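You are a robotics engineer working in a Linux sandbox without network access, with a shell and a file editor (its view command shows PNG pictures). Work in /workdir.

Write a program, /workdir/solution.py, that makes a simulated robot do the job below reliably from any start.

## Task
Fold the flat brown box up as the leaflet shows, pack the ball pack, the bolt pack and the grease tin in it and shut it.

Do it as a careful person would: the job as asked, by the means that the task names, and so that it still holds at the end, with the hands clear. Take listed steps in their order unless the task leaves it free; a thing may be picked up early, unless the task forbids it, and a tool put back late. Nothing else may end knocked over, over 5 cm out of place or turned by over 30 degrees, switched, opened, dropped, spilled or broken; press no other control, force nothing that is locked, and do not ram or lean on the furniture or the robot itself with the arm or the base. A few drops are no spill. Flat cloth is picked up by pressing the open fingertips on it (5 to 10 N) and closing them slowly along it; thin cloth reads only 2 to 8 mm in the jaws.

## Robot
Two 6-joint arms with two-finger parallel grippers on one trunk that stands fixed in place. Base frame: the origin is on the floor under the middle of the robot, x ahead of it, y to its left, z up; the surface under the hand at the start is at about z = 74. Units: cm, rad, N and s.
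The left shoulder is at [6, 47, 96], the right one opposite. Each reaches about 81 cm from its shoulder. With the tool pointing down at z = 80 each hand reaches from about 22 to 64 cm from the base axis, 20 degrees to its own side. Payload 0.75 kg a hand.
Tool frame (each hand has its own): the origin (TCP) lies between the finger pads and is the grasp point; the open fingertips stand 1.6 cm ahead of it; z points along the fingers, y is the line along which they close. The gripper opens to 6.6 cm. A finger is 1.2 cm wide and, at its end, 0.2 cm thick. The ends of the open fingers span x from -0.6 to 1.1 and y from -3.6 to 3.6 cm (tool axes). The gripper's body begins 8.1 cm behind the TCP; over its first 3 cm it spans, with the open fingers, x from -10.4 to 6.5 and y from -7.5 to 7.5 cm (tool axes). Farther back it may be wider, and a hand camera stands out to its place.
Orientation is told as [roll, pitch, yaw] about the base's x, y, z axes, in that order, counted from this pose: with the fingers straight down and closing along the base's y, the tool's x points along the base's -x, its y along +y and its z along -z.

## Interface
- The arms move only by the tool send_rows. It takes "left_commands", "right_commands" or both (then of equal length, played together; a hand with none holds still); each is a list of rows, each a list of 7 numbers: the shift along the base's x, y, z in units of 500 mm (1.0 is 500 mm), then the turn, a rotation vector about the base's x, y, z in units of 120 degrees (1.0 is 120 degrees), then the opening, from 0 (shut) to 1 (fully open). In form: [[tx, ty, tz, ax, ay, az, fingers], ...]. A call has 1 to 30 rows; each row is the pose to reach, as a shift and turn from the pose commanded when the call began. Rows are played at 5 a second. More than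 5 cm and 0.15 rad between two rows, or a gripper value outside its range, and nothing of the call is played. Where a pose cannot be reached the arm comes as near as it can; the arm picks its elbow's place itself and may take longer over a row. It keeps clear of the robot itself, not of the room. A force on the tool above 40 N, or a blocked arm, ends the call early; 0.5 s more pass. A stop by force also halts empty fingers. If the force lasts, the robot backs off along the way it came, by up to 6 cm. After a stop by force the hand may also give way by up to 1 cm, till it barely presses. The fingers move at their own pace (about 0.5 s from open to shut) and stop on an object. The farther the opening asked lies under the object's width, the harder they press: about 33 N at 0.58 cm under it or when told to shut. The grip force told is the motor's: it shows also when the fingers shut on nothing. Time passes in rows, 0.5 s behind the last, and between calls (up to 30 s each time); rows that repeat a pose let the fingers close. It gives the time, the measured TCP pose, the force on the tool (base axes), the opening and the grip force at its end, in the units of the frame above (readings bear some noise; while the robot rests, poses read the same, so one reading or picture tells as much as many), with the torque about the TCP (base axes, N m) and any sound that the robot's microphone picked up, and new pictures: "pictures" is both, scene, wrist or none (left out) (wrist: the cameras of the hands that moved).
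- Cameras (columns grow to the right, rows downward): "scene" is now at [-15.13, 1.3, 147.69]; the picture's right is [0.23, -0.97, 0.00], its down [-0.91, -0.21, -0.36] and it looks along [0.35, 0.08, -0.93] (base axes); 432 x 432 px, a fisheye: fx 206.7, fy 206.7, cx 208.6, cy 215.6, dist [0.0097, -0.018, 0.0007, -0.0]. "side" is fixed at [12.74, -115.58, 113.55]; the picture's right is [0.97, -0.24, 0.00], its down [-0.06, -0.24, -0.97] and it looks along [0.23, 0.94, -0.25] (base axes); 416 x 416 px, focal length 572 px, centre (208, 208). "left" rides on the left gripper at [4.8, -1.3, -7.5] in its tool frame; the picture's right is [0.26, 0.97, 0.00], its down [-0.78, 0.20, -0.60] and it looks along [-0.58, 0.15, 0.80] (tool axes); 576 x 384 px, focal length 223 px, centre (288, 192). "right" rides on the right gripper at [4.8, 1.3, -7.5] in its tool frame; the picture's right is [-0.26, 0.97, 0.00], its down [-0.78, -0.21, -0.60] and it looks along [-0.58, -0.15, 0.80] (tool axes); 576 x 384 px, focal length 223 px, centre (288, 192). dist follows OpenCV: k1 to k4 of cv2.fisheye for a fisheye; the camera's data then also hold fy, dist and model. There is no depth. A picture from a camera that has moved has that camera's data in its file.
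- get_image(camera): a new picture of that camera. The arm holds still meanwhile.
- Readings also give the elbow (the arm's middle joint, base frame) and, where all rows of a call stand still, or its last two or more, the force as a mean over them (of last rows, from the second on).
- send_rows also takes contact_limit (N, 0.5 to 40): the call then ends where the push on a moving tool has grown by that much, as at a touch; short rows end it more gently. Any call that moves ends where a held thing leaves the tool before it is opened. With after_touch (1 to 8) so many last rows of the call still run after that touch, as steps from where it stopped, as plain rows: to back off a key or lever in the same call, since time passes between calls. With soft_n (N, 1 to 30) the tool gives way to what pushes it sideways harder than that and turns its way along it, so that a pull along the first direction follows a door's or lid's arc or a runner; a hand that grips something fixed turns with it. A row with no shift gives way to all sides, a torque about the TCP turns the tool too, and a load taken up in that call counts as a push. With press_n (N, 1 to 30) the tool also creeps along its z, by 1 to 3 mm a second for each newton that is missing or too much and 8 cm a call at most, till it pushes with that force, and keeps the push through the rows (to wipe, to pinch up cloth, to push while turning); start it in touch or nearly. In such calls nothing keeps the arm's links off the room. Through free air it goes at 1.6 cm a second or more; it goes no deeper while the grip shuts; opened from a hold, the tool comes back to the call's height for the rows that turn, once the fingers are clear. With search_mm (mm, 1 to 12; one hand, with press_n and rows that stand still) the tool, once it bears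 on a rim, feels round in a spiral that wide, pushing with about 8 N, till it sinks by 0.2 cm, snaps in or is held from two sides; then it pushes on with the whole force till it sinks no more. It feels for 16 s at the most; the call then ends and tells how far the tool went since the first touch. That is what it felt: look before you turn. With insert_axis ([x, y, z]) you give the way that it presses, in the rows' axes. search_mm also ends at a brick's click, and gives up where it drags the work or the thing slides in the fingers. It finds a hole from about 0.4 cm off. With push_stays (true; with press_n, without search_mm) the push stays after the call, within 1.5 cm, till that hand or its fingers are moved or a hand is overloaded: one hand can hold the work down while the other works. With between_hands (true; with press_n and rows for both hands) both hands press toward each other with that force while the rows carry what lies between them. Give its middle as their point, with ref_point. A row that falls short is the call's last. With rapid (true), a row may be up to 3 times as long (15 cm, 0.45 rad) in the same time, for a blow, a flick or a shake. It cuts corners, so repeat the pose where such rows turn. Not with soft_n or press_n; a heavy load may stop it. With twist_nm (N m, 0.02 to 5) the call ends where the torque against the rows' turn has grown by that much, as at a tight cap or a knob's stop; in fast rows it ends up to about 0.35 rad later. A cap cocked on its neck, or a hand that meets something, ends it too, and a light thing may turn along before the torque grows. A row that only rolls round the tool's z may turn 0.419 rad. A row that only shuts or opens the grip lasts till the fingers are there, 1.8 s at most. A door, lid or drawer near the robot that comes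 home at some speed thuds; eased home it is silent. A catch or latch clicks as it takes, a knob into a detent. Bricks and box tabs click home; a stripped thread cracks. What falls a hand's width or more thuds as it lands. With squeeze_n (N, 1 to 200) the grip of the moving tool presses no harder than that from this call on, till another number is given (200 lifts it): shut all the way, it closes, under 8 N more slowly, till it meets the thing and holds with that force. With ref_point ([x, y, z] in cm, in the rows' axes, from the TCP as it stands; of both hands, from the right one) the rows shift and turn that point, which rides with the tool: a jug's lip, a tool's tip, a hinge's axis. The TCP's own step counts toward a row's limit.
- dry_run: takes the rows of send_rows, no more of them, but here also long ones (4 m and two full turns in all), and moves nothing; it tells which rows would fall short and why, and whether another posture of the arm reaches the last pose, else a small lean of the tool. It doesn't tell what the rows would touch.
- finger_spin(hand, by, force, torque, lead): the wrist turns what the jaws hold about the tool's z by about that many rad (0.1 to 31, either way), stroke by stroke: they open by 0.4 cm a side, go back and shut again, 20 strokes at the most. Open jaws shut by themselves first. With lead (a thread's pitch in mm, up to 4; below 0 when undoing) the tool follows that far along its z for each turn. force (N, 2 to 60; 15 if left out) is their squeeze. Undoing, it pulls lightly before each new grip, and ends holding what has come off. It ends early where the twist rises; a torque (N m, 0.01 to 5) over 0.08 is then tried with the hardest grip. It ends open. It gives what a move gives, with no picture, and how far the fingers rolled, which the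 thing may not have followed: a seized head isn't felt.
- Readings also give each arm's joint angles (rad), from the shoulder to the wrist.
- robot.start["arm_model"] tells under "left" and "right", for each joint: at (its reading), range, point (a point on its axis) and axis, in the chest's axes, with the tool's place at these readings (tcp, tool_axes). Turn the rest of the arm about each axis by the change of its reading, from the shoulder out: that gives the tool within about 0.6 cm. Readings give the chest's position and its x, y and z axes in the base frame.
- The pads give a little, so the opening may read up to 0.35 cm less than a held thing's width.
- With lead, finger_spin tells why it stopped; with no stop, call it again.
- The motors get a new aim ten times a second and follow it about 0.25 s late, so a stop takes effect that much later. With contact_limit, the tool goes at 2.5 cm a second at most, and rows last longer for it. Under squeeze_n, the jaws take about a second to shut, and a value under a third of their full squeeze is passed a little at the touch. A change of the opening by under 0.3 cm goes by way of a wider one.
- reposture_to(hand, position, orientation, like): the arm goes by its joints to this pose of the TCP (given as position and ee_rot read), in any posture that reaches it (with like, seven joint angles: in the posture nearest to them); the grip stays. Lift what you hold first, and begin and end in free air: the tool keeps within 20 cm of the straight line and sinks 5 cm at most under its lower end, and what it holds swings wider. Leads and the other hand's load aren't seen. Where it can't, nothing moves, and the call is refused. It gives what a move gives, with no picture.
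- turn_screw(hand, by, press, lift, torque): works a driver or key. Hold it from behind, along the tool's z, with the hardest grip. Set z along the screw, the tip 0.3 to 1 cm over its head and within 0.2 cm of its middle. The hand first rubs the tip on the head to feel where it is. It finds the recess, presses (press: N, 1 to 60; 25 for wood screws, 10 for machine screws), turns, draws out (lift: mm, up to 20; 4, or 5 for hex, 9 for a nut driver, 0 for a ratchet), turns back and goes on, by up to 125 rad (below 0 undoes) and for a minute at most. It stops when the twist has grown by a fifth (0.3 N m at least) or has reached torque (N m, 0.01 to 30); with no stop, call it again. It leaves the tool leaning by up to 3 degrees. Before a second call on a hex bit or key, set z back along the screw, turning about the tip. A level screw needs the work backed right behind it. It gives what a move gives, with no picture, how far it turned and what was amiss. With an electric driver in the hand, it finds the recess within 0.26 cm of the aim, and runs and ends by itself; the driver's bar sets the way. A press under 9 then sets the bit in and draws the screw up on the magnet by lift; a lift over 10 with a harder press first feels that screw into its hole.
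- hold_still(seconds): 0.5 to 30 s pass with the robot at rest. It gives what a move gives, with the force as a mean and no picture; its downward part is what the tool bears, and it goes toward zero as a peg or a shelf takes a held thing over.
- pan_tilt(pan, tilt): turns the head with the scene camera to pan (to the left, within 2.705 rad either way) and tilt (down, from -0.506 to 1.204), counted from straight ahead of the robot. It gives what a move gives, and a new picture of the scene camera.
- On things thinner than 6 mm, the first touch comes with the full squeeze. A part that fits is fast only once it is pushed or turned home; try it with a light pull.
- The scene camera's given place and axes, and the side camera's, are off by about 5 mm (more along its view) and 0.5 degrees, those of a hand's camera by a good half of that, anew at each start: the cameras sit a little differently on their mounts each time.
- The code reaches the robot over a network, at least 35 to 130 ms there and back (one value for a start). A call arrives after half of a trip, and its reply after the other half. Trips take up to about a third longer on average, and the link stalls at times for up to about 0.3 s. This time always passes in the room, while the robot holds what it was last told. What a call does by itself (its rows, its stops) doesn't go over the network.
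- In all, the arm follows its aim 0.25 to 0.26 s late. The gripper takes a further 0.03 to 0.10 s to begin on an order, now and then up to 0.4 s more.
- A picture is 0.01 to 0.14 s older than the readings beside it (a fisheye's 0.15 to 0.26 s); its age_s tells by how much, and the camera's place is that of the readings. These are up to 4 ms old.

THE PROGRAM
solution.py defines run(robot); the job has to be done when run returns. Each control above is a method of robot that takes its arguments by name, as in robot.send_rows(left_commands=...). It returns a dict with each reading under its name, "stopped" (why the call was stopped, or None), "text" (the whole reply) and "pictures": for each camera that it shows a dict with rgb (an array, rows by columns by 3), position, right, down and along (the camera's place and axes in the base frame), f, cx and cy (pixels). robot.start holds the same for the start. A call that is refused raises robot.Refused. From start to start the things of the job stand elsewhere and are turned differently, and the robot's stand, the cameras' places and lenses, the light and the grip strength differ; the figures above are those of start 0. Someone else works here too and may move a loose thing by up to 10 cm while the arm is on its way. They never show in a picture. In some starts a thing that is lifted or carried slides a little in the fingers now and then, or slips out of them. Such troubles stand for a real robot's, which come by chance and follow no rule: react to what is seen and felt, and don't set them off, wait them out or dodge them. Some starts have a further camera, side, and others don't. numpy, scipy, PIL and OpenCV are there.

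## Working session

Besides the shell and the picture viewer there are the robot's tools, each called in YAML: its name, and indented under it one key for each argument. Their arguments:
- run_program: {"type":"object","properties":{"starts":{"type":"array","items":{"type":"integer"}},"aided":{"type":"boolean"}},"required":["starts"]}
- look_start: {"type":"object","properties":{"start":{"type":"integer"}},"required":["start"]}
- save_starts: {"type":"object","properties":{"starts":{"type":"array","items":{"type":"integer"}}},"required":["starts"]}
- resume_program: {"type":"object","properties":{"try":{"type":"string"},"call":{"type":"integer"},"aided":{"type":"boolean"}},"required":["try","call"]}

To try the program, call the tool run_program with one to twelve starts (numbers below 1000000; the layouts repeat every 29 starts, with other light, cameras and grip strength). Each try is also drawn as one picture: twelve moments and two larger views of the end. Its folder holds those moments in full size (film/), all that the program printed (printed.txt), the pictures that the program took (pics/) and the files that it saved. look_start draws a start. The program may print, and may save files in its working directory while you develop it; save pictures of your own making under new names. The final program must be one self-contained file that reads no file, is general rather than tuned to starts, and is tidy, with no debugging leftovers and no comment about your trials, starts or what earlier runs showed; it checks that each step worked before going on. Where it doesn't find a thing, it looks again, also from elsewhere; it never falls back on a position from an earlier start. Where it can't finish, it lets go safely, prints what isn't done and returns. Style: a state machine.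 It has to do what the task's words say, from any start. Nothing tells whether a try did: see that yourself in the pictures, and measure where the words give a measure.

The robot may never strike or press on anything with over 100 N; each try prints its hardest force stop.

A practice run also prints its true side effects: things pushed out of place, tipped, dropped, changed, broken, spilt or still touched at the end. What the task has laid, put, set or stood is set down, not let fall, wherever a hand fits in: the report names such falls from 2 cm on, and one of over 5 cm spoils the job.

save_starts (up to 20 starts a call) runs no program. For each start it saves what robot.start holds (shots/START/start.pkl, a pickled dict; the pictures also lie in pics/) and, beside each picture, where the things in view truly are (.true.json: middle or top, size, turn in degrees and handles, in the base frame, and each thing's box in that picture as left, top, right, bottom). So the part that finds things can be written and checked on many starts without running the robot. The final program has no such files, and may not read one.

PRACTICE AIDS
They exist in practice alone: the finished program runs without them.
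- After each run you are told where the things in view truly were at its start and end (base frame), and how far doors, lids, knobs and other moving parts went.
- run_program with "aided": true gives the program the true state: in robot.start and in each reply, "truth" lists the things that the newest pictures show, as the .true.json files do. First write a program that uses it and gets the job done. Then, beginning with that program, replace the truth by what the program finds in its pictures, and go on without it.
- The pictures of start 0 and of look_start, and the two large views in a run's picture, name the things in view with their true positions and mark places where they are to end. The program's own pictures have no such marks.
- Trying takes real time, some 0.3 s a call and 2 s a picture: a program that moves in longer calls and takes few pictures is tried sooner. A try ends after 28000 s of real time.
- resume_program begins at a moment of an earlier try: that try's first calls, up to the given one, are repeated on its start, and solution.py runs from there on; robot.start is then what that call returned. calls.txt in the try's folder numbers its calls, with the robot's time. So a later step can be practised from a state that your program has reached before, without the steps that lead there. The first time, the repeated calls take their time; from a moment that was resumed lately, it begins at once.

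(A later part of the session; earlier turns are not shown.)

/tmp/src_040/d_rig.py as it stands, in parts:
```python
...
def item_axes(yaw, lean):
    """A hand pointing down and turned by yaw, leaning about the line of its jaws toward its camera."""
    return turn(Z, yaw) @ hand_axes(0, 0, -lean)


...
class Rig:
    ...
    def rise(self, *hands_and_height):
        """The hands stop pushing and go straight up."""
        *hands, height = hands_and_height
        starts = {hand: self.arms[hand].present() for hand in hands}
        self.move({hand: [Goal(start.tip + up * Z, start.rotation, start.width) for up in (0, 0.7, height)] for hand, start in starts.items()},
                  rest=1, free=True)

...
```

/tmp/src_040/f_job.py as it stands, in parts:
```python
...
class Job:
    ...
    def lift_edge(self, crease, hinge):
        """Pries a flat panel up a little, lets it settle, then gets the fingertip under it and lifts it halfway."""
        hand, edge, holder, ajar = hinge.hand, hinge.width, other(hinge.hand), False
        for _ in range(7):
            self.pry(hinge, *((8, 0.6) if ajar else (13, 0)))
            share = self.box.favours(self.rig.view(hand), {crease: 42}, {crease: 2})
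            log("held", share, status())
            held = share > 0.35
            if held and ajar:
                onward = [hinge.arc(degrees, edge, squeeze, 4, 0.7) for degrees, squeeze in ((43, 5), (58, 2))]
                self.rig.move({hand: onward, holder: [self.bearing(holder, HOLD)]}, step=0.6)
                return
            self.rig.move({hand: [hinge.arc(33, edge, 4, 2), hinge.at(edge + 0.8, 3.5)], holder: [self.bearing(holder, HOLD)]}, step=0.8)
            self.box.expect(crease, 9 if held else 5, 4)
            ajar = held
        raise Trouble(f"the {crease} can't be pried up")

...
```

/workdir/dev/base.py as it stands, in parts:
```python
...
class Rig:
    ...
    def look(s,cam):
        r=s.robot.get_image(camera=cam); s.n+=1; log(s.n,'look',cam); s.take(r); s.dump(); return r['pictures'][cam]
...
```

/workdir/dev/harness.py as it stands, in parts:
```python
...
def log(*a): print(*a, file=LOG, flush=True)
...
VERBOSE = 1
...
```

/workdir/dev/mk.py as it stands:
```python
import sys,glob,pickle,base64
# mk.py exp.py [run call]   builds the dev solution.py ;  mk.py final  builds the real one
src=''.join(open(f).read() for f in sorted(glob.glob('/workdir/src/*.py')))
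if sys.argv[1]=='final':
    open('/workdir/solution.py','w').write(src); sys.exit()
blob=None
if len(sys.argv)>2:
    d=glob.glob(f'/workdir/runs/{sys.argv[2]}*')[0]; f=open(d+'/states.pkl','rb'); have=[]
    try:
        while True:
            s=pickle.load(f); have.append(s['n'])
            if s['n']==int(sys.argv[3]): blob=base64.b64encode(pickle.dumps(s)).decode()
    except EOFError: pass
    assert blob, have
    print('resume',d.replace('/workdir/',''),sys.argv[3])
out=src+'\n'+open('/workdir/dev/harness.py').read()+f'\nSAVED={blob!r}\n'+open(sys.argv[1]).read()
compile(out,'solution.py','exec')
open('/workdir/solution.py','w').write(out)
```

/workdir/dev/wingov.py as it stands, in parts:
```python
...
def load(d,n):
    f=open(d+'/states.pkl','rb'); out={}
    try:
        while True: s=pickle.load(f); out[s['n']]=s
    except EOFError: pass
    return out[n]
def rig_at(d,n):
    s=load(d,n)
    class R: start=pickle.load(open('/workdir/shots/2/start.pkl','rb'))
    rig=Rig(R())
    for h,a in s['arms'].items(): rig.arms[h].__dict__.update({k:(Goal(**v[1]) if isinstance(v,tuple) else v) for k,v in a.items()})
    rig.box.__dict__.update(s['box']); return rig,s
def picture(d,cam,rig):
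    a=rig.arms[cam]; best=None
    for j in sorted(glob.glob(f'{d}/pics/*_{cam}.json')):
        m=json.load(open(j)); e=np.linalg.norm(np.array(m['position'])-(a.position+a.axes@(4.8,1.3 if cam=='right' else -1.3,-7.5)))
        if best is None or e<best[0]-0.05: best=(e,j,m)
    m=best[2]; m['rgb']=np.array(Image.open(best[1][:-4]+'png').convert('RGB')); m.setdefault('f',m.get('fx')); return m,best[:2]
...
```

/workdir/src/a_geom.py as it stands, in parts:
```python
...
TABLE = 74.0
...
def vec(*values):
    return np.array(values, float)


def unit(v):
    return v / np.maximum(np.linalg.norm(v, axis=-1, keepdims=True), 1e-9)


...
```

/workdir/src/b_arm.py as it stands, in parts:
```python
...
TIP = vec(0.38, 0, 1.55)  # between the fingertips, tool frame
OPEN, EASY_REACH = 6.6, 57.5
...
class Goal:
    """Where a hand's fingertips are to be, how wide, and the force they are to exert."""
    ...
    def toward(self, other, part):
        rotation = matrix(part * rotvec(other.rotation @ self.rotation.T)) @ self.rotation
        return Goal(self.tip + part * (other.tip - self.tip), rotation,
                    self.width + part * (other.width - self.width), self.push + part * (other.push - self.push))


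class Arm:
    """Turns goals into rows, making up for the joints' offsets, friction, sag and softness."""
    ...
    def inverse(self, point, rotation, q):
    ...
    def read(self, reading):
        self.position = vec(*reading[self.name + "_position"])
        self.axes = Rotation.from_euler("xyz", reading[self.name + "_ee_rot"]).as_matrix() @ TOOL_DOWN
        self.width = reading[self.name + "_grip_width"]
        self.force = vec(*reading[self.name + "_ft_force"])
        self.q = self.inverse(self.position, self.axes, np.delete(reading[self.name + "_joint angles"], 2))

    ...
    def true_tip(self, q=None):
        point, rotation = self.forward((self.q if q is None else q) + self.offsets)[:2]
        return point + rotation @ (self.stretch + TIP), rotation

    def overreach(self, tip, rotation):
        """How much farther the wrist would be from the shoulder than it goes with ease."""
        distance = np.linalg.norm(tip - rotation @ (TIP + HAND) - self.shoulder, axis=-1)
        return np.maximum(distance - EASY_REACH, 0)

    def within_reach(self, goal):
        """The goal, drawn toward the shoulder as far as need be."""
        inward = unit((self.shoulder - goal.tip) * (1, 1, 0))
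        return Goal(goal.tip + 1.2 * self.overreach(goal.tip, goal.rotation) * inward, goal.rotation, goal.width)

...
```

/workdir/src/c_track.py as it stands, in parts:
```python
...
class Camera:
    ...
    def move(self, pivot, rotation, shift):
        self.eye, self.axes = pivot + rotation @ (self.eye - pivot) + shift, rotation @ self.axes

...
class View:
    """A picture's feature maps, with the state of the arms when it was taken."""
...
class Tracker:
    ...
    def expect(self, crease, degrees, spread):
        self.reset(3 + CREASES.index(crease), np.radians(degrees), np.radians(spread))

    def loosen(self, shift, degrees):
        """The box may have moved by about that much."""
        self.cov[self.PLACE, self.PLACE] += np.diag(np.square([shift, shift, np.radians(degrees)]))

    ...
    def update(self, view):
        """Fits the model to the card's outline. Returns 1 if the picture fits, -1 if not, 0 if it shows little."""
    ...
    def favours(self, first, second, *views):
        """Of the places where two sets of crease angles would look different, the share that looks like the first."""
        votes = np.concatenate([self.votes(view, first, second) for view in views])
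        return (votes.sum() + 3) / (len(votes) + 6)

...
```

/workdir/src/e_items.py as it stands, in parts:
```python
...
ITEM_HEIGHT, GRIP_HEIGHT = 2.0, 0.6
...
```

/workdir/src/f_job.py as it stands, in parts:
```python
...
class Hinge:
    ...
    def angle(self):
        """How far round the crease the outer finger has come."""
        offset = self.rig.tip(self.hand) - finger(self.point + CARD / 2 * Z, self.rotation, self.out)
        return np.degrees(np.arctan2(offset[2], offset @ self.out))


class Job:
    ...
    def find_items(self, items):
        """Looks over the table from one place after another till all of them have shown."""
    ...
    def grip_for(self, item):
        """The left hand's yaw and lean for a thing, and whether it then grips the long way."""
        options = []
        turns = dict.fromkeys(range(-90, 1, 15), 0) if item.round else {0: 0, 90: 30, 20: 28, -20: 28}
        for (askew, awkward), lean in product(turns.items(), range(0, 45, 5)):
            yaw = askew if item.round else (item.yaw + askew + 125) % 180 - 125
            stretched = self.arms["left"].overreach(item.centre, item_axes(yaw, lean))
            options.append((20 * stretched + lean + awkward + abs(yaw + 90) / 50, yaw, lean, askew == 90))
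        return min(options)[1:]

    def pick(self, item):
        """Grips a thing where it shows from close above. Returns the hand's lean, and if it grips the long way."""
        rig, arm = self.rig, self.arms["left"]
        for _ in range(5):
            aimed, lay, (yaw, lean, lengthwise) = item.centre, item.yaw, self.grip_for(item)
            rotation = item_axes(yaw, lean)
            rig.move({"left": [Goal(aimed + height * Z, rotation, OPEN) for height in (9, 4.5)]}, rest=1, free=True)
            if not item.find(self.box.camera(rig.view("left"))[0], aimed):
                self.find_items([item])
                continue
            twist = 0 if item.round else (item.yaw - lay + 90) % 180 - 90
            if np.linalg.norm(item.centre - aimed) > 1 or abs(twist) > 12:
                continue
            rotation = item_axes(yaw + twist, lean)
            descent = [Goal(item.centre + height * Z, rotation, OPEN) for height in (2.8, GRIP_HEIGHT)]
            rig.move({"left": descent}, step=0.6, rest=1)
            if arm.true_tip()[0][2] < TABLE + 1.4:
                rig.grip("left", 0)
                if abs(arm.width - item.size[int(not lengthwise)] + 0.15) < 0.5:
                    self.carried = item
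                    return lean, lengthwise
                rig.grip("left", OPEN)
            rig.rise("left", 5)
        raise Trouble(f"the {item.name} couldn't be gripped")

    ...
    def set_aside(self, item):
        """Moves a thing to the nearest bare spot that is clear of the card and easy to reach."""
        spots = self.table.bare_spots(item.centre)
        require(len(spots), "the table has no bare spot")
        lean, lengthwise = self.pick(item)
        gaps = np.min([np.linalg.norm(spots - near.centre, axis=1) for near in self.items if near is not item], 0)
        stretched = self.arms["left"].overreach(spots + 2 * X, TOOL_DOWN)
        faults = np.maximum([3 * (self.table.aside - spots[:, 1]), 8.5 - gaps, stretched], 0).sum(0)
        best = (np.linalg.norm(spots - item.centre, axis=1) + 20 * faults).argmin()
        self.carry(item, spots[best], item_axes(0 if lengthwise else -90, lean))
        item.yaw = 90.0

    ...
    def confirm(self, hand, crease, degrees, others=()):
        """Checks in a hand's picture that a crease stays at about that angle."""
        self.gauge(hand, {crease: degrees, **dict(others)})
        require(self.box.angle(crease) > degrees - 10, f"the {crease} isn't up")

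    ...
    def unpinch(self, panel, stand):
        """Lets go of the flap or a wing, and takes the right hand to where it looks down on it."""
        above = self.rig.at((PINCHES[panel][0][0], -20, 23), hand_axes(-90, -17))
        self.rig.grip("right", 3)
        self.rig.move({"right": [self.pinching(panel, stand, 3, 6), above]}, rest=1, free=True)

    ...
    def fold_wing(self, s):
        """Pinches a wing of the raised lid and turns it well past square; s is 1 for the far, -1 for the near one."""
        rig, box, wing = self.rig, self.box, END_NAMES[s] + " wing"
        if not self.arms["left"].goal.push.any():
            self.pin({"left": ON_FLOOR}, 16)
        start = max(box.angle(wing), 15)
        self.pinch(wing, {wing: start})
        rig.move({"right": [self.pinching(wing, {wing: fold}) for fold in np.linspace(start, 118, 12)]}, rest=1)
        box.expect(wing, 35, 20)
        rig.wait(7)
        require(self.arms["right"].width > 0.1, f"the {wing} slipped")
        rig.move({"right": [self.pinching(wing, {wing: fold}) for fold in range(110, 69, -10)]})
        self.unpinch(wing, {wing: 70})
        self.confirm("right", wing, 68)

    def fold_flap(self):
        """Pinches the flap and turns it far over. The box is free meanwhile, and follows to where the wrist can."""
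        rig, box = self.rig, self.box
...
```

```bash
cd /workdir && cat > dev/far.py <<'EOF'
import pickle,numpy as np,glob
g={}; exec(''.join(open(f).read() for f in sorted(glob.glob('/workdir/src/*.py'))),g); globals().update(g)
s=pickle.load(open('shots/2/start.pkl','rb'))
print(s['arm_model']['left']['range'])
arm=Arm('left',s)
rng=np.delete(np.array(s['arm_model']['left']['range']),2,0)
def test(tip,R):
    q=arm.q.copy()
    p0,R0=arm.true_tip(q); a=Goal(p0,R0,0); b=Goal(tip,R,0)
    for t in np.linspace(0,1,12):
        m=a.toward(b,t); q=arm.inverse(m.tip-m.rotation@TIP,m.rotation,q)
    p,_=arm.true_tip(q)
    return q,np.linalg.norm(p-tip)
if __name__=='__main__':
  for c in ((61.8,0.1),(66.2,11.2),(63,-3),(60,-8),(70,10)):
    c=vec(*c,TABLE); d=c-arm.shoulder; yaw=np.degrees(np.arctan2(d[1],d[0]))
    print(c,'dist %.1f yaw %.0f'%(np.hypot(*d[:2]),yaw))
    for lean in (30,40,45,50,55,60,65):
        R=item_axes(yaw,lean)
        o=''
        for z in (0.6,2.4):
            q,e=test(c+z*Z,R); o+=f'  z{z} q2={q[1]:.3f} q3={q[2]:.2f} q5={q[4]:.2f} e={e:.2f} over={arm.overreach(c+z*Z,R):.1f}'
        print('  lean',lean,o)
EOF
python3 dev/far.py
```

```text
[[-3.05433, 3.05433], [-1.81514, 1.22173], [0.0, 0.0], [0.03491, 3.10669], [-3.05433, 3.05433], [-1.8326, 2.19911], [-3.05433, 3.05433]]
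[61.8  0.1 74. ] dist 72.9 yaw -40
  lean 30   z0.6 q2=1.516 q3=0.30 q5=1.14 e=15.20 over=5.0  z2.4 q2=1.351 q3=0.30 q5=1.06 e=4.21 over=5.0
  lean 40   z0.6 q2=1.264 q3=0.58 q5=0.60 e=0.00 over=2.0  z2.4 q2=1.224 q3=0.60 q5=0.62 e=0.00 over=1.9
  lean 45   z0.6 q2=1.197 q3=0.76 q5=0.40 e=0.00 over=0.7  z2.4 q2=1.157 q3=0.78 q5=0.42 e=0.00 over=0.6
  lean 50   z0.6 q2=1.163 q3=0.88 q5=0.23 e=0.00 over=0.0  z2.4 q2=1.122 q3=0.90 q5=0.25 e=0.00 over=0.0
  lean 55   z0.6 q2=1.148 q3=0.97 q5=0.06 e=0.00 over=0.0  z2.4 q2=1.105 q3=0.99 q5=0.09 e=0.00 over=0.0
  lean 60   z0.6 q2=1.147 q3=1.03 q5=-0.09 e=0.00 over=0.0  z2.4 q2=1.103 q3=1.06 q5=-0.07 e=0.00 over=0.0
  lean 65   z0.6 q2=1.158 q3=1.08 q5=0.23 e=0.00 over=0.0  z2.4 q2=1.112 q3=1.10 q5=0.21 e=0.00 over=0.0
[66.2 11.2 74. ] dist 70.0 yaw -31
  lean 30   z0.6 q2=1.241 q3=0.55 q5=0.83 e=0.00 over=2.1  z2.4 q2=1.206 q3=0.56 q5=0.85 e=0.00 over=2.1
  lean 40   z0.6 q2=1.097 q3=0.92 q5=0.42 e=0.00 over=0.0  z2.4 q2=1.060 q3=0.93 q5=0.45 e=0.00 over=0.0
  lean 45   z0.6 q2=1.067 q3=1.03 q5=0.26 e=0.00 over=0.0  z2.4 q2=1.028 q3=1.05 q5=0.28 e=0.00 over=0.0
  lean 50   z0.6 q2=1.051 q3=1.12 q5=0.10 e=0.00 over=0.0  z2.4 q2=1.011 q3=1.14 q5=0.12 e=0.00 over=0.0
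  lean 55   z0.6 q2=1.048 q3=1.19 q5=-0.05 e=0.00 over=0.0  z2.4 q2=1.006 q3=1.21 q5=-0.03 e=0.00 over=0.0
  lean 60   z0.6 q2=1.056 q3=1.24 q5=0.20 e=0.00 over=0.0  z2.4 q2=1.012 q3=1.26 q5=-0.18 e=0.00 over=0.0
  lean 65   z0.6 q2=1.074 q3=1.27 q5=0.34 e=0.00 over=0.0  z2.4 q2=1.028 q3=1.30 q5=0.32 e=0.00 over=0.0
[63. -3. 74.] dist 75.8 yaw -41
  lean 30   z0.6 q2=1.570 q3=0.30 q5=1.33 e=23.91 over=7.9  z2.4 q2=1.498 q3=0.30 q5=1.32 e=20.44 over=7.9
  lean 40   z0.6 q2=1.487 q3=0.30 q5=0.87 e=10.10 over=4.9  z2.4 q2=1.328 q3=0.33 q5=0.79 e=2.42 over=4.8
  lean 45   z0.6 q2=1.311 q3=0.50 q5=0.55 e=1.41 over=3.6  z2.4 q2=1.495 q3=0.30 q5=0.77 e=10.21 over=3.5
  lean 50   z0.6 q2=1.356 q3=0.48 q5=0.44 e=0.00 over=2.5  z2.4 q2=1.305 q3=0.52 q5=0.44 e=0.00 over=2.3
  lean 55   z0.6 q2=1.297 q3=0.65 q5=0.23 e=0.00 over=1.5  z2.4 q2=1.250 q3=0.69 q5=0.25 e=0.00 over=1.3
  lean 60   z0.6 q2=1.276 q3=0.75 q5=0.07 e=0.00 over=0.8  z2.4 q2=1.228 q3=0.79 q5=0.08 e=0.00 over=0.5
  lean 65   z0.6 q2=1.275 q3=0.82 q5=0.09 e=0.00 over=0.2  z2.4 q2=1.226 q3=0.85 q5=0.07 e=0.00 over=0.0
[60. -8. 74.] dist 77.1 yaw -46
  lean 30   z0.6 q2=1.659 q3=0.30 q5=1.48 e=32.80 over=9.2  z2.4 q2=1.569 q3=0.30 q5=1.47 e=28.17 over=9.1
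  lean 40   z0.6 q2=1.373 q3=0.30 q5=0.82 e=3.99 over=6.2  z2.4 q2=1.348 q3=0.30 q5=0.85 e=3.95 over=6.1
  lean 45   z0.6 q2=1.607 q3=0.30 q5=0.84 e=19.17 over=4.9  z2.4 q2=1.471 q3=0.30 q5=0.77 e=9.11 over=4.7
  lean 50   z0.6 q2=1.592 q3=0.30 q5=0.67 e=14.94 over=3.7  z2.4 q2=1.461 q3=0.30 q5=0.60 e=4.98 over=3.6
  lean 55   z0.6 q2=1.417 q3=0.40 q5=0.36 e=0.00 over=2.8  z2.4 q2=1.355 q3=0.47 q5=0.36 e=0.00 over=2.5
  lean 60   z0.6 q2=1.359 q3=0.58 q5=0.16 e=0.00 over=2.0  z2.4 q2=1.306 q3=0.62 q5=0.16 e=0.00 over=1.7
  lean 65   z0.6 q2=1.347 q3=0.66 q5=0.00 e=0.02 over=1.4  z2.4 q2=1.292 q3=0.71 q5=0.00 e=0.01 over=1.1
[70. 10. 74.] dist 73.9 yaw -30
  lean 30   z0.6 q2=1.559 q3=0.30 q5=1.22 e=20.12 over=6.0  z2.4 q2=1.538 q3=0.30 q5=1.26 e=20.59 over=6.0
  lean 40   z0.6 q2=1.406 q3=0.30 q5=0.75 e=0.62 over=3.0  z2.4 q2=1.348 q3=0.34 q5=0.75 e=0.00 over=2.9
  lean 45   z0.6 q2=1.264 q3=0.62 q5=0.47 e=0.00 over=1.7  z2.4 q2=1.222 q3=0.64 q5=0.49 e=0.00 over=1.6
  lean 50   z0.6 q2=1.215 q3=0.77 q5=0.28 e=0.00 over=0.6  z2.4 q2=1.173 q3=0.79 q5=0.30 e=0.00 over=0.4
  lean 55   z0.6 q2=1.192 q3=0.87 q5=0.12 e=0.00 over=0.0  z2.4 q2=1.149 q3=0.90 q5=0.13 e=0.00 over=0.0
  lean 60   z0.6 q2=1.187 q3=0.95 q5=-0.04 e=0.00 over=0.0  z2.4 q2=1.142 q3=0.97 q5=-0.02 e=0.00 over=0.0
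  lean 65   z0.6 q2=1.195 q3=0.99 q5=0.18 e=0.00 over=0.0  z2.4 q2=1.148 q3=1.02 q5=0.17 e=0.00 over=0.0
```

```bash
cd /workdir && cat > dev/wingeval.py <<'EOF'
import sys,re; sys.path.insert(0,'/workdir/dev')
from wingov import *
for d in sorted(glob.glob('/workdir/runs/073_*')):
    L=open(d+'/log.txt').read()
    for n,wing,val in re.findall(r"(\d+) favours \{'(\w+ wing)': 68\} \{'\w+ wing': 47\S+ -> (\S+)",L):
        rig,s=rig_at(d,int(n)-1); pic,info=picture(d,'right',rig); b=rig.box
        v=View('right',pic,rig.arms)
        before=b.favours({wing:68},{wing:47.6},v)
        b.expect(wing,68,7); b.loosen(0.3,1); r=b.update(v); a=b.angle(wing)
        f=[b.favours({wing:hi},{wing:lo},v) for hi,lo in ((27.2,6.8),(47.6,27.2),(68,47.6))]
        print(d[-3:],n,wing,val,'%.2f'%before,'| fit',r,'%.0f'%a,np.round(f,2),info[1][-14:])
EOF
python3 dev/wingeval.py
```

```text
116 242 near wing 0.6 0.60 | fit 1 70 [0.62 0.86 0.93] 276_right.json
116 252 far wing 0.69 0.69 | fit 1 67 [0.62 0.88 0.68] 287_right.json
118 246 near wing 0.6 0.60 | fit 1 70 [0.62 0.86 0.91] 281_right.json
118 256 far wing 0.71 0.71 | fit 1 67 [0.62 0.88 0.69] 292_right.json
120 265 near wing 0.65 0.65 | fit 1 70 [0.62 0.86 0.93] 303_right.json
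120 275 far wing 0.7 0.70 | fit 1 67 [0.62 0.88 0.7 ] 314_right.json
123 243 near wing 0.58 0.58 | fit 1 69 [0.57 0.86 0.81] 278_right.json
123 253 far wing 0.55 0.55 | fit 1 69 [0.62 0.88 0.93] 289_right.json
125 262 near wing 0.6 0.60 | fit 1 70 [0.62 0.86 0.91] 296_right.json
125 272 far wing 0.72 0.72 | fit 1 69 [0.62 0.87 0.91] 307_right.json
129 236 near wing 0.49 0.49 | fit 1 70 [0.62 0.86 0.76] 271_right.json
129 259 near wing 0.93 0.93 | fit 1 69 [0.62 0.86 0.84] 295_right.json
129 269 far wing 0.73 0.73 | fit 1 67 [0.62 0.88 0.72] 306_right.json
134 244 near wing 0.58 0.58 | fit 1 69 [0.62 0.86 0.83] 279_right.json
134 254 far wing 0.68 0.68 | fit 1 70 [0.62 0.88 0.93] 290_right.json
136 268 near wing 0.61 0.61 | fit 1 70 [0.57 0.86 0.85] 307_right.json
136 278 far wing 0.72 0.72 | fit 1 66 [0.62 0.88 0.69] 317_right.json
137 283 near wing 0.6 0.60 | fit 1 70 [0.62 0.86 0.89] 320_right.json
137 293 far wing 0.75 0.75 | fit 1 66 [0.62 0.88 0.71] 330_right.json
139 256 near wing 0.6 0.60 | fit 1 71 [0.62 0.86 0.93] 292_right.json
139 266 far wing 0.52 0.52 | fit 1 68 [0.62 0.88 0.73] 303_right.json
140 279 near wing 0.59 0.59 | fit 1 70 [0.57 0.86 0.89] 316_right.json
140 289 far wing 0.67 0.67 | fit 1 68 [0.62 0.88 0.82] 327_right.json
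143 255 near wing 0.73 0.73 | fit 1 70 [0.62 0.86 0.91] 293_right.json
143 265 far wing 0.65 0.65 | fit 1 66 [0.62 0.88 0.68] 304_right.json
```

```bash
cd /workdir && cat > dev/far2.py <<'EOF'
import sys,re; sys.path.insert(0,'/workdir/dev')
from far import *
seen=set()
for f in sorted(glob.glob('/workdir/runs/0[67]*/log.txt')):
    for m in re.finditer(r"CARRY (\w+ \w+) \[(\S+) (\S+)\] (\S+) \((\S+), (\S+), (\w+)\)",open(f).read()):
        c=vec(float(m[2]),float(m[3]),TABLE); 
        try: yaw=float(re.sub(r'np.float64\(|\)','',m[5]))
        except: continue
        lean=float(m[6]); o=arm.overreach(c,item_axes(yaw,lean))
        if o>0.1 or lean>25: print(f[14:27],m[1],c[:2],yaw,lean,m[7],'over %.2f'%o,'q2 %.3f'%test(c+0.6*Z,item_axes(yaw,lean))[0][1])
EOF
python3 dev/far2.py
```

```text
[[-3.05433, 3.05433], [-1.81514, 1.22173], [0.0, 0.0], [0.03491, 3.10669], [-3.05433, 3.05433], [-1.8326, 2.19911], [-3.05433, 3.05433]]
067_start78/l bolt pack [53.  -0.5] -44.0 30.0 True over 0.00 q2 1.050
067_start78/l ball pack [66.2 11.4] -50.0 40.0 False over 0.06 q2 1.137
067_start80/l bolt pack [66.1 19.1] -10.0 30.0 False over 0.00 q2 1.043
073_start129/ bolt pack [55.3 14.4] -34.0 5.0 False over 0.11 q2 1.059
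073_start136/ ball pack [66.1 11.2] -50.0 40.0 False over 0.06 q2 1.137
```

```bash
cd /workdir && python3 - <<'EOF'
p='src/f_job.py'; s=open(p).read()
s=s.replace('''        self.unpinch(wing, {wing: 70})
        self.confirm("right", wing, 68)
''','''        self.unpinch(wing, {wing: 70})
        box.expect(wing, 68, 7)
        rig.look("right")
        self.confirm("right", wing, 68)
''')
s=s.replace('''    def pick(self, item):
''','''    def draw_near(self, item):
        """Presses on a thing that lies too far off to be gripped, and drags it toward the left shoulder."""
        outward = unit((item.centre - self.arms["left"].shoulder) * (1, 1, 0))
        rotation = item_axes(np.degrees(np.arctan2(outward[1], outward[0])), 50)

        def on_top(above, down=0, way=0):
            return Goal(item.centre - way * outward + (ITEM_HEIGHT + 0.4 + above) * Z, rotation, 1.5, -down * Z)

        self.rig.move({"left": [on_top(4), on_top(1.2)]}, rest=1, free=True)
        self.rig.move({"left": [on_top(0), on_top(0, 4), on_top(0, 4, 6)]}, step=0.6, rest=1)
        self.rig.rise("left", 7)
        self.find_items([item])

    def pick(self, item):
''')
s=s.replace('''        for _ in range(5):
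            aimed, lay, (yaw, lean, lengthwise) = item.centre, item.yaw, self.grip_for(item)
            rotation = item_axes(yaw, lean)
            rig.move({"left": [Goal(aimed + height * Z, rotation, OPEN) for height in (9, 4.5)]}, rest=1, free=True)
''','''        for _ in range(7):
            aimed, lay, (yaw, lean, lengthwise) = item.centre, item.yaw, self.grip_for(item)
            above = [arm.within_reach(Goal(aimed + height * Z, item_axes(yaw, lean), OPEN)) for height in (9, 4.5)]
            rig.move({"left": above}, rest=1, free=True)
''')
s=s.replace('''            rotation = item_axes(yaw + twist, lean)
            descent =''','''            rotation = item_axes(yaw + twist, lean)
            if arm.overreach(item.centre, rotation) > 0.7:
                self.draw_near(item)
                continue
            descent =''')
open(p,'w').write(s)
EOF
cat > dev/e34.py <<'EOF'
BEGIN='pack the bolt pack'; UNTIL='tip the lid over'; VERBOSE=1
FILM=('pack the bolt pack',)
EOF
python3 dev/mk.py dev/e34.py 073_start136 321
```

```text
resume runs/073_start136 321
```

resume_program:
  try: "runs/073_start136"
  call: 321
  aided: true

```text
start 136: the program ran to its end; ended at 1304 s after 375 calls; force stops 0; side effects: none; picture: runs/074_start136/film.png
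truly, at the start (base frame, cm): flat brown box middle [43.7, -23.2, 74.1], turned 156.0 degrees; ball pack middle [66.2, 11.2, 75.0], turned 110.0 degrees; flat brown box inside top [43.7, -23.4, 74.3], turned 156.0 degrees; bolt pack middle [52.9, -0.8, 75.0], turned 49.0 degrees; grease tin middle [56.5, 10.2, 75.0], turned -149.0 degrees; flat brown box right side middle [33.4, -18.6, 74.1], turned to -0.0 degrees (shut 90.0, open 0.0); flat brown box right back ear middle [29.0, -28.4, 74.1], turned to 0.0 degrees (shut 90.0, open 0.0); flat brown box right front ear middle [37.8, -8.8, 74.1], turned to -0.0 degrees (shut 90.0, open 0.0); flat brown box back wall middle [39.3, -33.1, 74.1], turned to -0.0 degrees (shut 90.0, open 0.0); flat brown box front wall middle [48.1, -13.3, 74.1], turned to -0.0 degrees (shut 90.0, open 0.0); flat brown box wall top middle [49.3, -10.6, 74.1], turned to -0.0 degrees (shut 90.0, open 0.0); flat brown box left side middle [54.1, -27.8, 74.1], turned to -0.0 degrees (shut 90.0, open 0.0); flat brown box inner wall middle [50.5, -7.9, 74.1], turned to -0.0 degrees (shut 90.0, open 0.0); flat brown box right lid wing middle [25.7, -38.7, 74.1], turned to 0.0 degrees (shut 90.0, open 0.0); flat brown box left back ear middle [49.7, -37.6, 74.1], turned to 0.0 degrees (shut 90.0, open 0.0); flat brown box lid middle [35.2, -42.5, 74.1], turned to -0.0 degrees (shut 90.0, open 0.0)
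truly, at the end (base frame, cm): flat brown box middle [37.4, 5.0, 74.1], turned 180.0 degrees; ball pack middle [34.5, 7.8, 75.3], turned 90.0 degrees; flat brown box inside top [37.4, 4.9, 74.3], turned 180.0 degrees; bolt pack middle [61.8, 0.3, 75.0], turned 41.0 degrees; grease tin middle [56.4, 25.4, 75.0], turned 150.0 degrees; flat brown box lid flap middle [37.4, -18.6, 88.4], turned to 81.7 degrees (shut 90.0, open 0.0); flat brown box right lid wing middle [28.4, -12.6, 83.6], turned to 67.9 degrees (shut 90.0, open 0.0); flat brown box lid middle [37.4, -13.5, 81.9], turned to -0.3 degrees (shut 90.0, open 0.0); flat brown box left lid wing middle [46.3, -12.7, 83.6], turned to 68.0 degrees (shut 90.0, open 0.0); flat brown box wall top middle [37.5, 12.9, 79.5], turned to 88.9 degrees (shut 90.0, open 0.0); flat brown box right front ear middle [31.7, 12.9, 76.8], turned to 89.6 degrees (shut 90.0, open 0.0); flat brown box front wall middle [37.5, 13.2, 76.8], turned to 89.5 degrees (shut 90.0, open 0.0); flat brown box inner wall middle [37.5, 12.5, 76.9], turned to 90.4 degrees (shut 90.0, open 0.0); flat brown box back wall middle [37.4, -5.2, 75.8], turned to 36.9 degrees (shut 90.0, open 0.0); flat brown box right back ear middle [31.7, -3.0, 76.8], turned to 85.5 degrees (shut 90.0, open 0.0); flat brown box left front ear middle [43.2, 12.9, 76.8], turned to 89.6 degrees (shut 90.0, open 0.0)
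truly, parts that move: flat brown box right side turns from 90 (shut) to 0 (open) degrees: -0 at the start, -0.9 to 152.8 on the way, 89.5 at the end; flat brown box right back ear turns from 90 (shut) to 0 (open) degrees: 0 at the start, -52.1 to 144.7 on the way, 85.5 at the end; flat brown box right front ear turns from 90 (shut) to 0 (open) degrees: -0 at the start, -52.1 to 144.9 on the way, 89.6 at the end; flat brown box back wall turns from 90 (shut) to 0 (open) degrees: -0 at the start, -1.3 to 86.4 on the way, 36.9 at the end; flat brown box front wall turns from 90 (shut) to 0 (open) degrees: -0 at the start, -0.9 to 90.5 on the way, 89.5 at the end; flat brown box wall top turns from 90 (shut) to 0 (open) degrees: -0 at the start, -0.6 to 96.9 on the way, 88.9 at the end; flat brown box left side turns from 90 (shut) to 0 (open) degrees: -0 at the start, -0 to 158 on the way, 90 at the end; flat brown box inner wall turns from 90 (shut) to 0 (open) degrees: -0 at the start, -0 to 109.2 on the way, 90.4 at the end
Trouble in 'pack the bolt pack': the bolt pack couldn't be gripped
Trouble in 'pack the bolt pack': the bolt pack couldn't be gripped
Trouble in 'pack the bolt pack': the bolt pack couldn't be gripped
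Trouble in 'pack the bolt pack': the bolt pack couldn't be gripped
Not done: pack the bolt pack, pack the grease tin, tip the lid over, tuck in the wings, tuck in the flap, press the lid shut, take the hands away and see that it stays shut
```

```bash
cd /workdir && head -50 runs/074_start136/log.txt | cut -c1-200 | grep -v "^      est"; ls runs/074_start136/pics | head -30
```

```text
== pack the bolt pack 321 t=630
322 t=632 |l [3.80 23.13 20.93] d[-0.06 -0.05 -0.07] e0.5 F[3 -1 -2] w0.01
324 t=634 |l [4.08 10.29 21.05] d[-0.00 0.10 0.05] e0.5 F[-5 6 -2] w0.01
326 t=638 |l [-7.99 17.04 21.07] d[0.05 0.07 0.07] e0.3 F[4 -4 0] w0.01
327 item bolt pack [62.1 -0.0] 38.0 [61.8 0.1 75.0] 37.0
328 t=642 |l [22.03 -2.77 4.37] d[-0.06 -0.16 -0.13] e0.5 F[-8 6 1] w6.61
329 item bolt pack [61.9 -0.1] 38.0 [61.8 0.1 75.0] 37.0
330 t=644 |l [24.21 -4.43 3.59] d[-0.04 0.09 -0.01] e0.4 F[-7 6 3] w1.47
331 t=648 |l [19.04 -0.50 1.25] d[-0.55 0.23 -1.15] e1.2 F[7 -5 -4] w1.47
332 t=650 |l [19.61 -0.86 9.60] d[0.02 -0.13 0.20] e0.7 F[6 -3 -2] w1.47
333 t=653 |l [4.12 23.23 21.02] d[0.26 0.05 0.02] e0.7 F[6 -4 -1] w0.00
335 t=655 |l [3.75 10.36 21.08] d[-0.34 0.18 0.08] e0.6 F[-4 5 -1] w0.00
337 t=659 |l [-7.89 16.81 21.00] d[0.15 -0.16 -0.00] e0.5 F[5 -4 1] w0.00
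338 item bolt pack [62.1 -0.0] 38.0 [61.8 0.1 75.0] 37.0
339 t=663 |l [22.09 -2.83 4.35] d[0.00 -0.21 -0.15] e0.5 F[-0 0 0] w6.59
340 item bolt pack [61.9 0.0] 38.0 [61.8 0.1 75.0] 37.0
341 t=665 |l [24.19 -4.33 3.61] d[-0.05 0.09 0.01] e0.5 F[-6 5 2] w1.51
342 t=669 |l [19.01 -0.35 1.07] d[-0.57 0.30 -1.33] e1.6 F[5 -5 -5] w1.51
343 t=670 |l [19.57 -0.54 9.57] d[-0.01 0.11 0.17] e0.3 F[6 -5 -3] w1.51
344 t=673 |l [3.82 23.05 21.08] d[-0.05 -0.12 0.08] e0.4 F[5 -3 0] w0.03
346 t=675 |l [4.10 10.33 20.75] d[0.01 0.15 -0.25] e0.4 F[-5 5 -2] w0.03
348 t=679 |l [-7.87 17.08 21.08] d[0.16 0.11 0.08] e0.7 F[4 -4 0] w0.03
349 item bolt pack [62.1 -0.0] 38.0 [61.8 0.1 75.0] 37.0
350 t=683 |l [22.02 -2.74 4.33] d[-0.07 -0.12 -0.17] e0.7 F[-8 5 3] w6.61
351 item bolt pack [61.9 -0.1] 38.0 [61.8 0.1 75.0] 37.0
352 t=685 |l [24.23 -4.52 3.58] d[-0.01 -0.00 -0.02] e0.3 F[-7 7 2] w1.45
353 t=689 |l [18.97 -0.52 1.13] d[-0.62 0.22 -1.27] e1.5 F[6 -5 -4] w1.45
354 t=690 |l [19.48 -0.71 9.38] d[-0.11 0.03 -0.02] e0.4 F[6 -5 -3] w1.45
355 t=694 |l [3.95 23.10 21.24] d[0.09 -0.08 0.24] e0.3 F[6 -3 -1] w0.00
368_scene.json
368_scene.png
369_left.json
369_left.png
370_left.json
370_left.png
371_left.json
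371_left.png
372_left.json
372_left.png
373_left.json
373_left.png
374_left.json
374_left.png
375_left.json
375_left.png
376_left.json
376_left.png
377_left.json
377_left.png
378_left.json
378_left.png
379_left.json
379_left.png
380_left.json
380_left.png
381_left.json
381_left.png
382_left.json
382_left.png
```

```bash
cd /workdir && cat sheet.py | head -20; head -40 runs/074_start136/calls.txt | cut -c1-150 | tail -5; grep -n -E "^ *(32[6-9]|33[0-3]) " runs/074_start136/calls.txt | cut -c1-220; python3 sheet.py 074_start136 3 576 375_left 376_left 377_left 378_left 379_left 380_left
```

```text
import sys,glob
from PIL import Image, ImageDraw
import numpy as np
# sheet.py run cols width name[:l,t,r,b] ...
d=glob.glob(f'/workdir/runs/{sys.argv[1]}*')[0]; cols=int(sys.argv[2]); w=int(sys.argv[3])
ims=[]
for a in sys.argv[4:]:
    n,*c=a.split(':')
    for p in sorted(glob.glob(f'{d}/pics/{n}*.png') or glob.glob(f'{d}/{n}*.png')):
        im=Image.open(p).convert('RGB')
        if c: im=im.crop(tuple(map(int,c[0].split(','))))
        if 'left' in p or 'right' in p: im=im.rotate(180)
        im=im.resize((w,int(w*im.size[1]/im.size[0])),Image.LANCZOS)
        im=Image.fromarray((255*(np.array(im)/255.)**0.75).astype(np.uint8))
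        ImageDraw.Draw(im).text((3,3),p.split('/')[-1][:-4],fill=(255,255,0)); ims.append(im)
rows=[ims[i:i+cols] for i in range(0,len(ims),cols)]
H=sum(max(i.size[1] for i in r) for r in rows); W=Image.new('RGB',(cols*w,H)); y=0
for r in rows:
    for k,i in enumerate(r): W.paste(i,(k*w,y))
    y+=max(i.size[1] for i in r)
36 57.1 s send_rows
37 58.4 s send_rows
38 64.1 s send_rows
39 65.2 s pan_tilt
40 68.4 s send_rows
326:326 638.4 s send_rows
327:327 638.6 s get_image
328:328 642.3 s send_rows
329:329 642.5 s get_image
330:330 644.4 s send_rows
331:331 647.9 s send_rows
332:332 649.5 s send_rows
333:333 652.6 s send_rows
```

View /workdir/v/o.png

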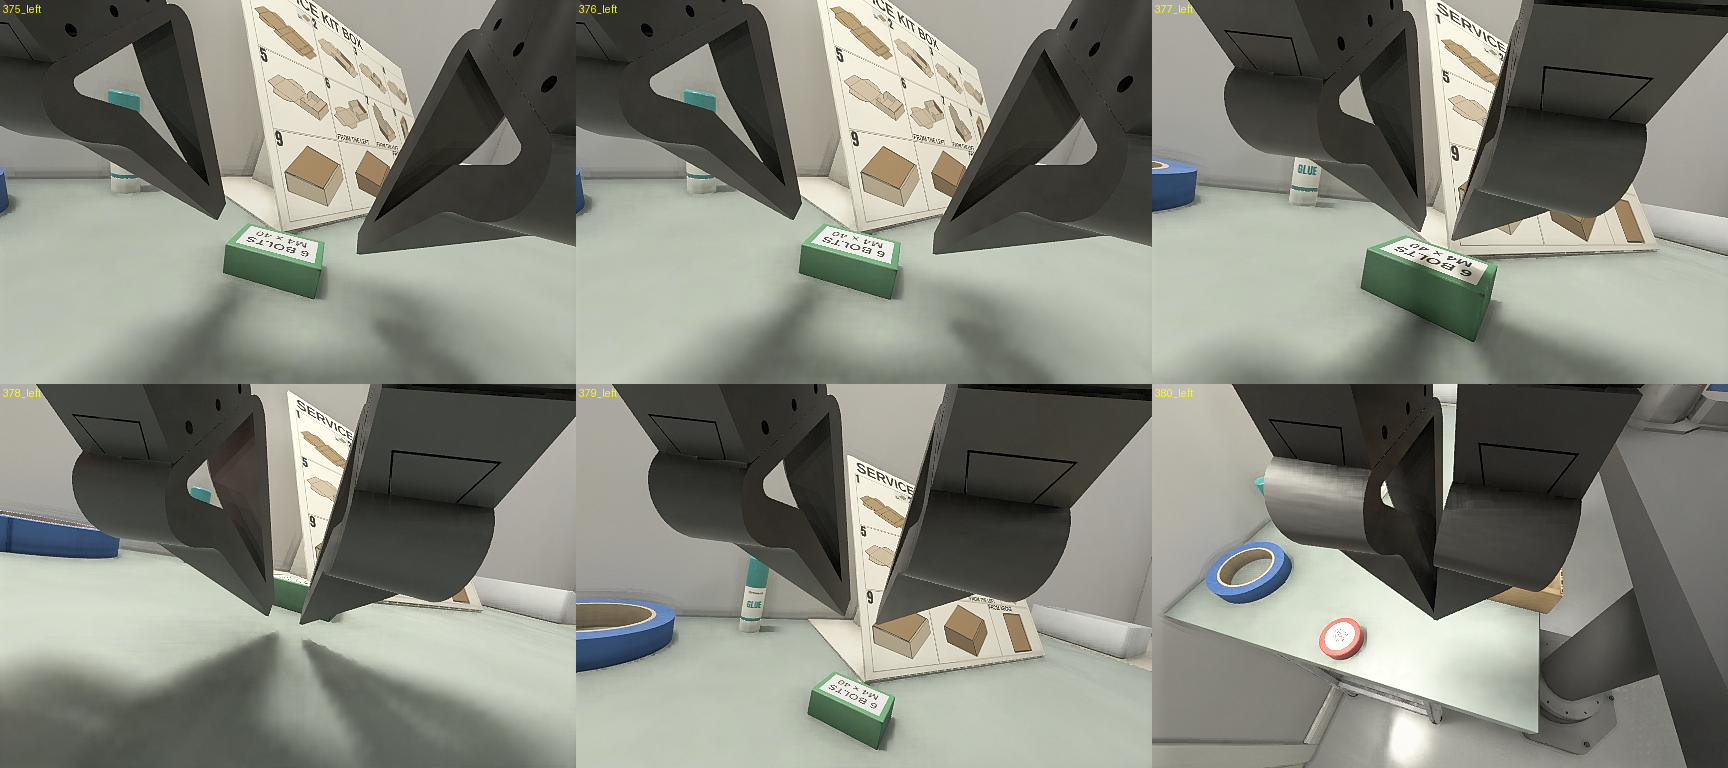

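```bash
cd /workdir && python3 - <<'EOF'
import re
p='src/f_job.py'; s=open(p).read()
a=s.index('    def draw_near'); b=s.index('    def pick(self')
s=s[:a]+s[b:]
s=s.replace('''            if arm.overreach(item.centre, rotation) > 0.7:
                self.draw_near(item)
                continue
''','')
s=s.replace('''        for _ in range(7):
            aimed, lay,''','''        for _ in range(5):
            aimed, lay,''')
s=s.replace('range(0, 45, 5)','range(0, 55, 5)')
s=s.replace('''            descent = [Goal(item.centre + height * Z, rotation, OPEN) for height in (2.8, GRIP_HEIGHT)]
''','''            descent = [arm.within_reach(Goal(item.centre + up * Z, rotation, OPEN)) for up in (2.8, GRIP_HEIGHT)]
''')
s=s.replace('item_axes(0 if lengthwise else -90, lean))','item_axes(0 if lengthwise else -90, min(lean, 40)))')
open(p,'w').write(s)
EOF
diff src/f_job.py keep/src_073/f_job.py; python3 dev/mk.py dev/e34.py 073_start136 321
```

```text
133c133
<         for (askew, awkward), lean in product(turns.items(), range(0, 55, 5)):
---
>         for (askew, awkward), lean in product(turns.items(), range(0, 45, 5)):
144,145c144,145
<             above = [arm.within_reach(Goal(aimed + height * Z, item_axes(yaw, lean), OPEN)) for height in (9, 4.5)]
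<             rig.move({"left": above}, rest=1, free=True)
---
>             rotation = item_axes(yaw, lean)
>             rig.move({"left": [Goal(aimed + height * Z, rotation, OPEN) for height in (9, 4.5)]}, rest=1, free=True)
153c153
<             descent = [arm.within_reach(Goal(item.centre + up * Z, rotation, OPEN)) for up in (2.8, GRIP_HEIGHT)]
---
>             descent = [Goal(item.centre + height * Z, rotation, OPEN) for height in (2.8, GRIP_HEIGHT)]
193c193
<         self.carry(item, spots[best], item_axes(0 if lengthwise else -90, min(lean, 40)))
---
>         self.carry(item, spots[best], item_axes(0 if lengthwise else -90, lean))
579,580d578
<         box.expect(wing, 68, 7)
<         rig.look("right")
resume runs/073_start136 321
```

resume_program:
  try: "runs/073_start136"
  call: 321
  aided: true

```text
start 136: the program ran to its end; ended at 752 s after 72 calls; force stops 0; side effects: none; picture: runs/075_start136/film.png
truly, at the start (base frame, cm): flat brown box middle [43.7, -23.2, 74.1], turned 156.0 degrees; ball pack middle [66.2, 11.2, 75.0], turned 110.0 degrees; flat brown box inside top [43.7, -23.4, 74.3], turned 156.0 degrees; bolt pack middle [52.9, -0.8, 75.0], turned 49.0 degrees; grease tin middle [56.5, 10.2, 75.0], turned -149.0 degrees; flat brown box right side middle [33.4, -18.6, 74.1], turned to -0.0 degrees (shut 90.0, open 0.0); flat brown box right back ear middle [29.0, -28.4, 74.1], turned to 0.0 degrees (shut 90.0, open 0.0); flat brown box right front ear middle [37.8, -8.8, 74.1], turned to -0.0 degrees (shut 90.0, open 0.0); flat brown box back wall middle [39.3, -33.1, 74.1], turned to -0.0 degrees (shut 90.0, open 0.0); flat brown box front wall middle [48.1, -13.3, 74.1], turned to -0.0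 degrees (shut 90.0, open 0.0); flat brown box wall top middle [49.3, -10.6, 74.1], turned to -0.0 degrees (shut 90.0, open 0.0); flat brown box left side middle [54.1, -27.8, 74.1], turned to -0.0 degrees (shut 90.0, open 0.0); flat brown box inner wall middle [50.5, -7.9, 74.1], turned to -0.0 degrees (shut 90.0, open 0.0); flat brown box right lid wing middle [25.7, -38.7, 74.1], turned to 0.0 degrees (shut 90.0, open 0.0); flat brown box left back ear middle [49.7, -37.6, 74.1], turned to 0.0 degrees (shut 90.0, open 0.0); flat brown box lid middle [35.2, -42.5, 74.1], turned to -0.0 degrees (shut 90.0, open 0.0)
truly, at the end (base frame, cm): flat brown box middle [37.7, 5.0, 74.1], turned 179.0 degrees; ball pack middle [34.8, 7.7, 75.3], turned 89.0 degrees; flat brown box inside top [37.7, 4.8, 74.3], turned 179.0 degrees; bolt pack middle [40.8, 7.5, 75.3], turned 90.0 degrees; grease tin middle [37.6, 1.4, 75.3], turned 150.0 degrees; flat brown box left back ear middle [43.2, -3.2, 76.8], turned to 86.1 degrees (shut 90.0, open 0.0); flat brown box right back ear middle [31.8, -3.0, 76.8], turned to 85.5 degrees (shut 90.0, open 0.0); flat brown box back wall middle [37.5, -5.3, 75.8], turned to 37.4 degrees (shut 90.0, open 0.0); flat brown box lid flap middle [37.1, -18.5, 88.6], turned to 81.7 degrees (shut 90.0, open 0.0); flat brown box left side middle [46.3, 4.8, 76.8], turned to 90.0 degrees (shut 90.0, open 0.0); flat brown box right side middle [29.0, 5.2, 76.8], turned to 89.5 degrees (shut 90.0, open 0.0); flat brown box wall top middle [37.9, 12.8, 79.5], turned to 88.9 degrees (shut 90.0, open 0.0); flat brown box inner wall middle [37.9, 12.4, 76.9], turned to 90.4 degrees (shut 90.0, open 0.0); flat brown box lid middle [37.3, -13.5, 82.0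], turned to -0.1 degrees (shut 90.0, open 0.0); flat brown box left lid wing middle [46.3, -12.8, 83.7], turned to 68.0 degrees (shut 90.0, open 0.0); flat brown box right lid wing middle [28.3, -12.4, 83.7], turned to 67.9 degrees (shut 90.0, open 0.0)
truly, parts that move: flat brown box right side turns from 90 (shut) to 0 (open) degrees: -0 at the start, -0 to 89.5 on the way, 89.5 at the end; flat brown box right back ear turns from 90 (shut) to 0 (open) degrees: 0 at the start, 0 to 85.5 on the way, 85.5 at the end; flat brown box right front ear turns from 90 (shut) to 0 (open) degrees: -0 at the start, -0 to -0 on the way, -0 at the end; flat brown box back wall turns from 90 (shut) to 0 (open) degrees: -0 at the start, -0 to 37.4 on the way, 37.4 at the end; flat brown box front wall turns from 90 (shut) to 0 (open) degrees: -0 at the start, -0 to 89.5 on the way, 89.5 at the end; flat brown box wall top turns from 90 (shut) to 0 (open) degrees: -0 at the start, -0 to 88.9 on the way, 88.9 at the end; flat brown box left side turns from 90 (shut) to 0 (open) degrees: -0 at the start, -0 to 90 on the way, 90 at the end; flat brown box inner wall turns from 90 (shut) to 0 (open) degrees: -0 at the start, -0 to 90.4 on the way, 90.4 at the end
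Trouble in 'pack the bolt pack': a hand fell short
```

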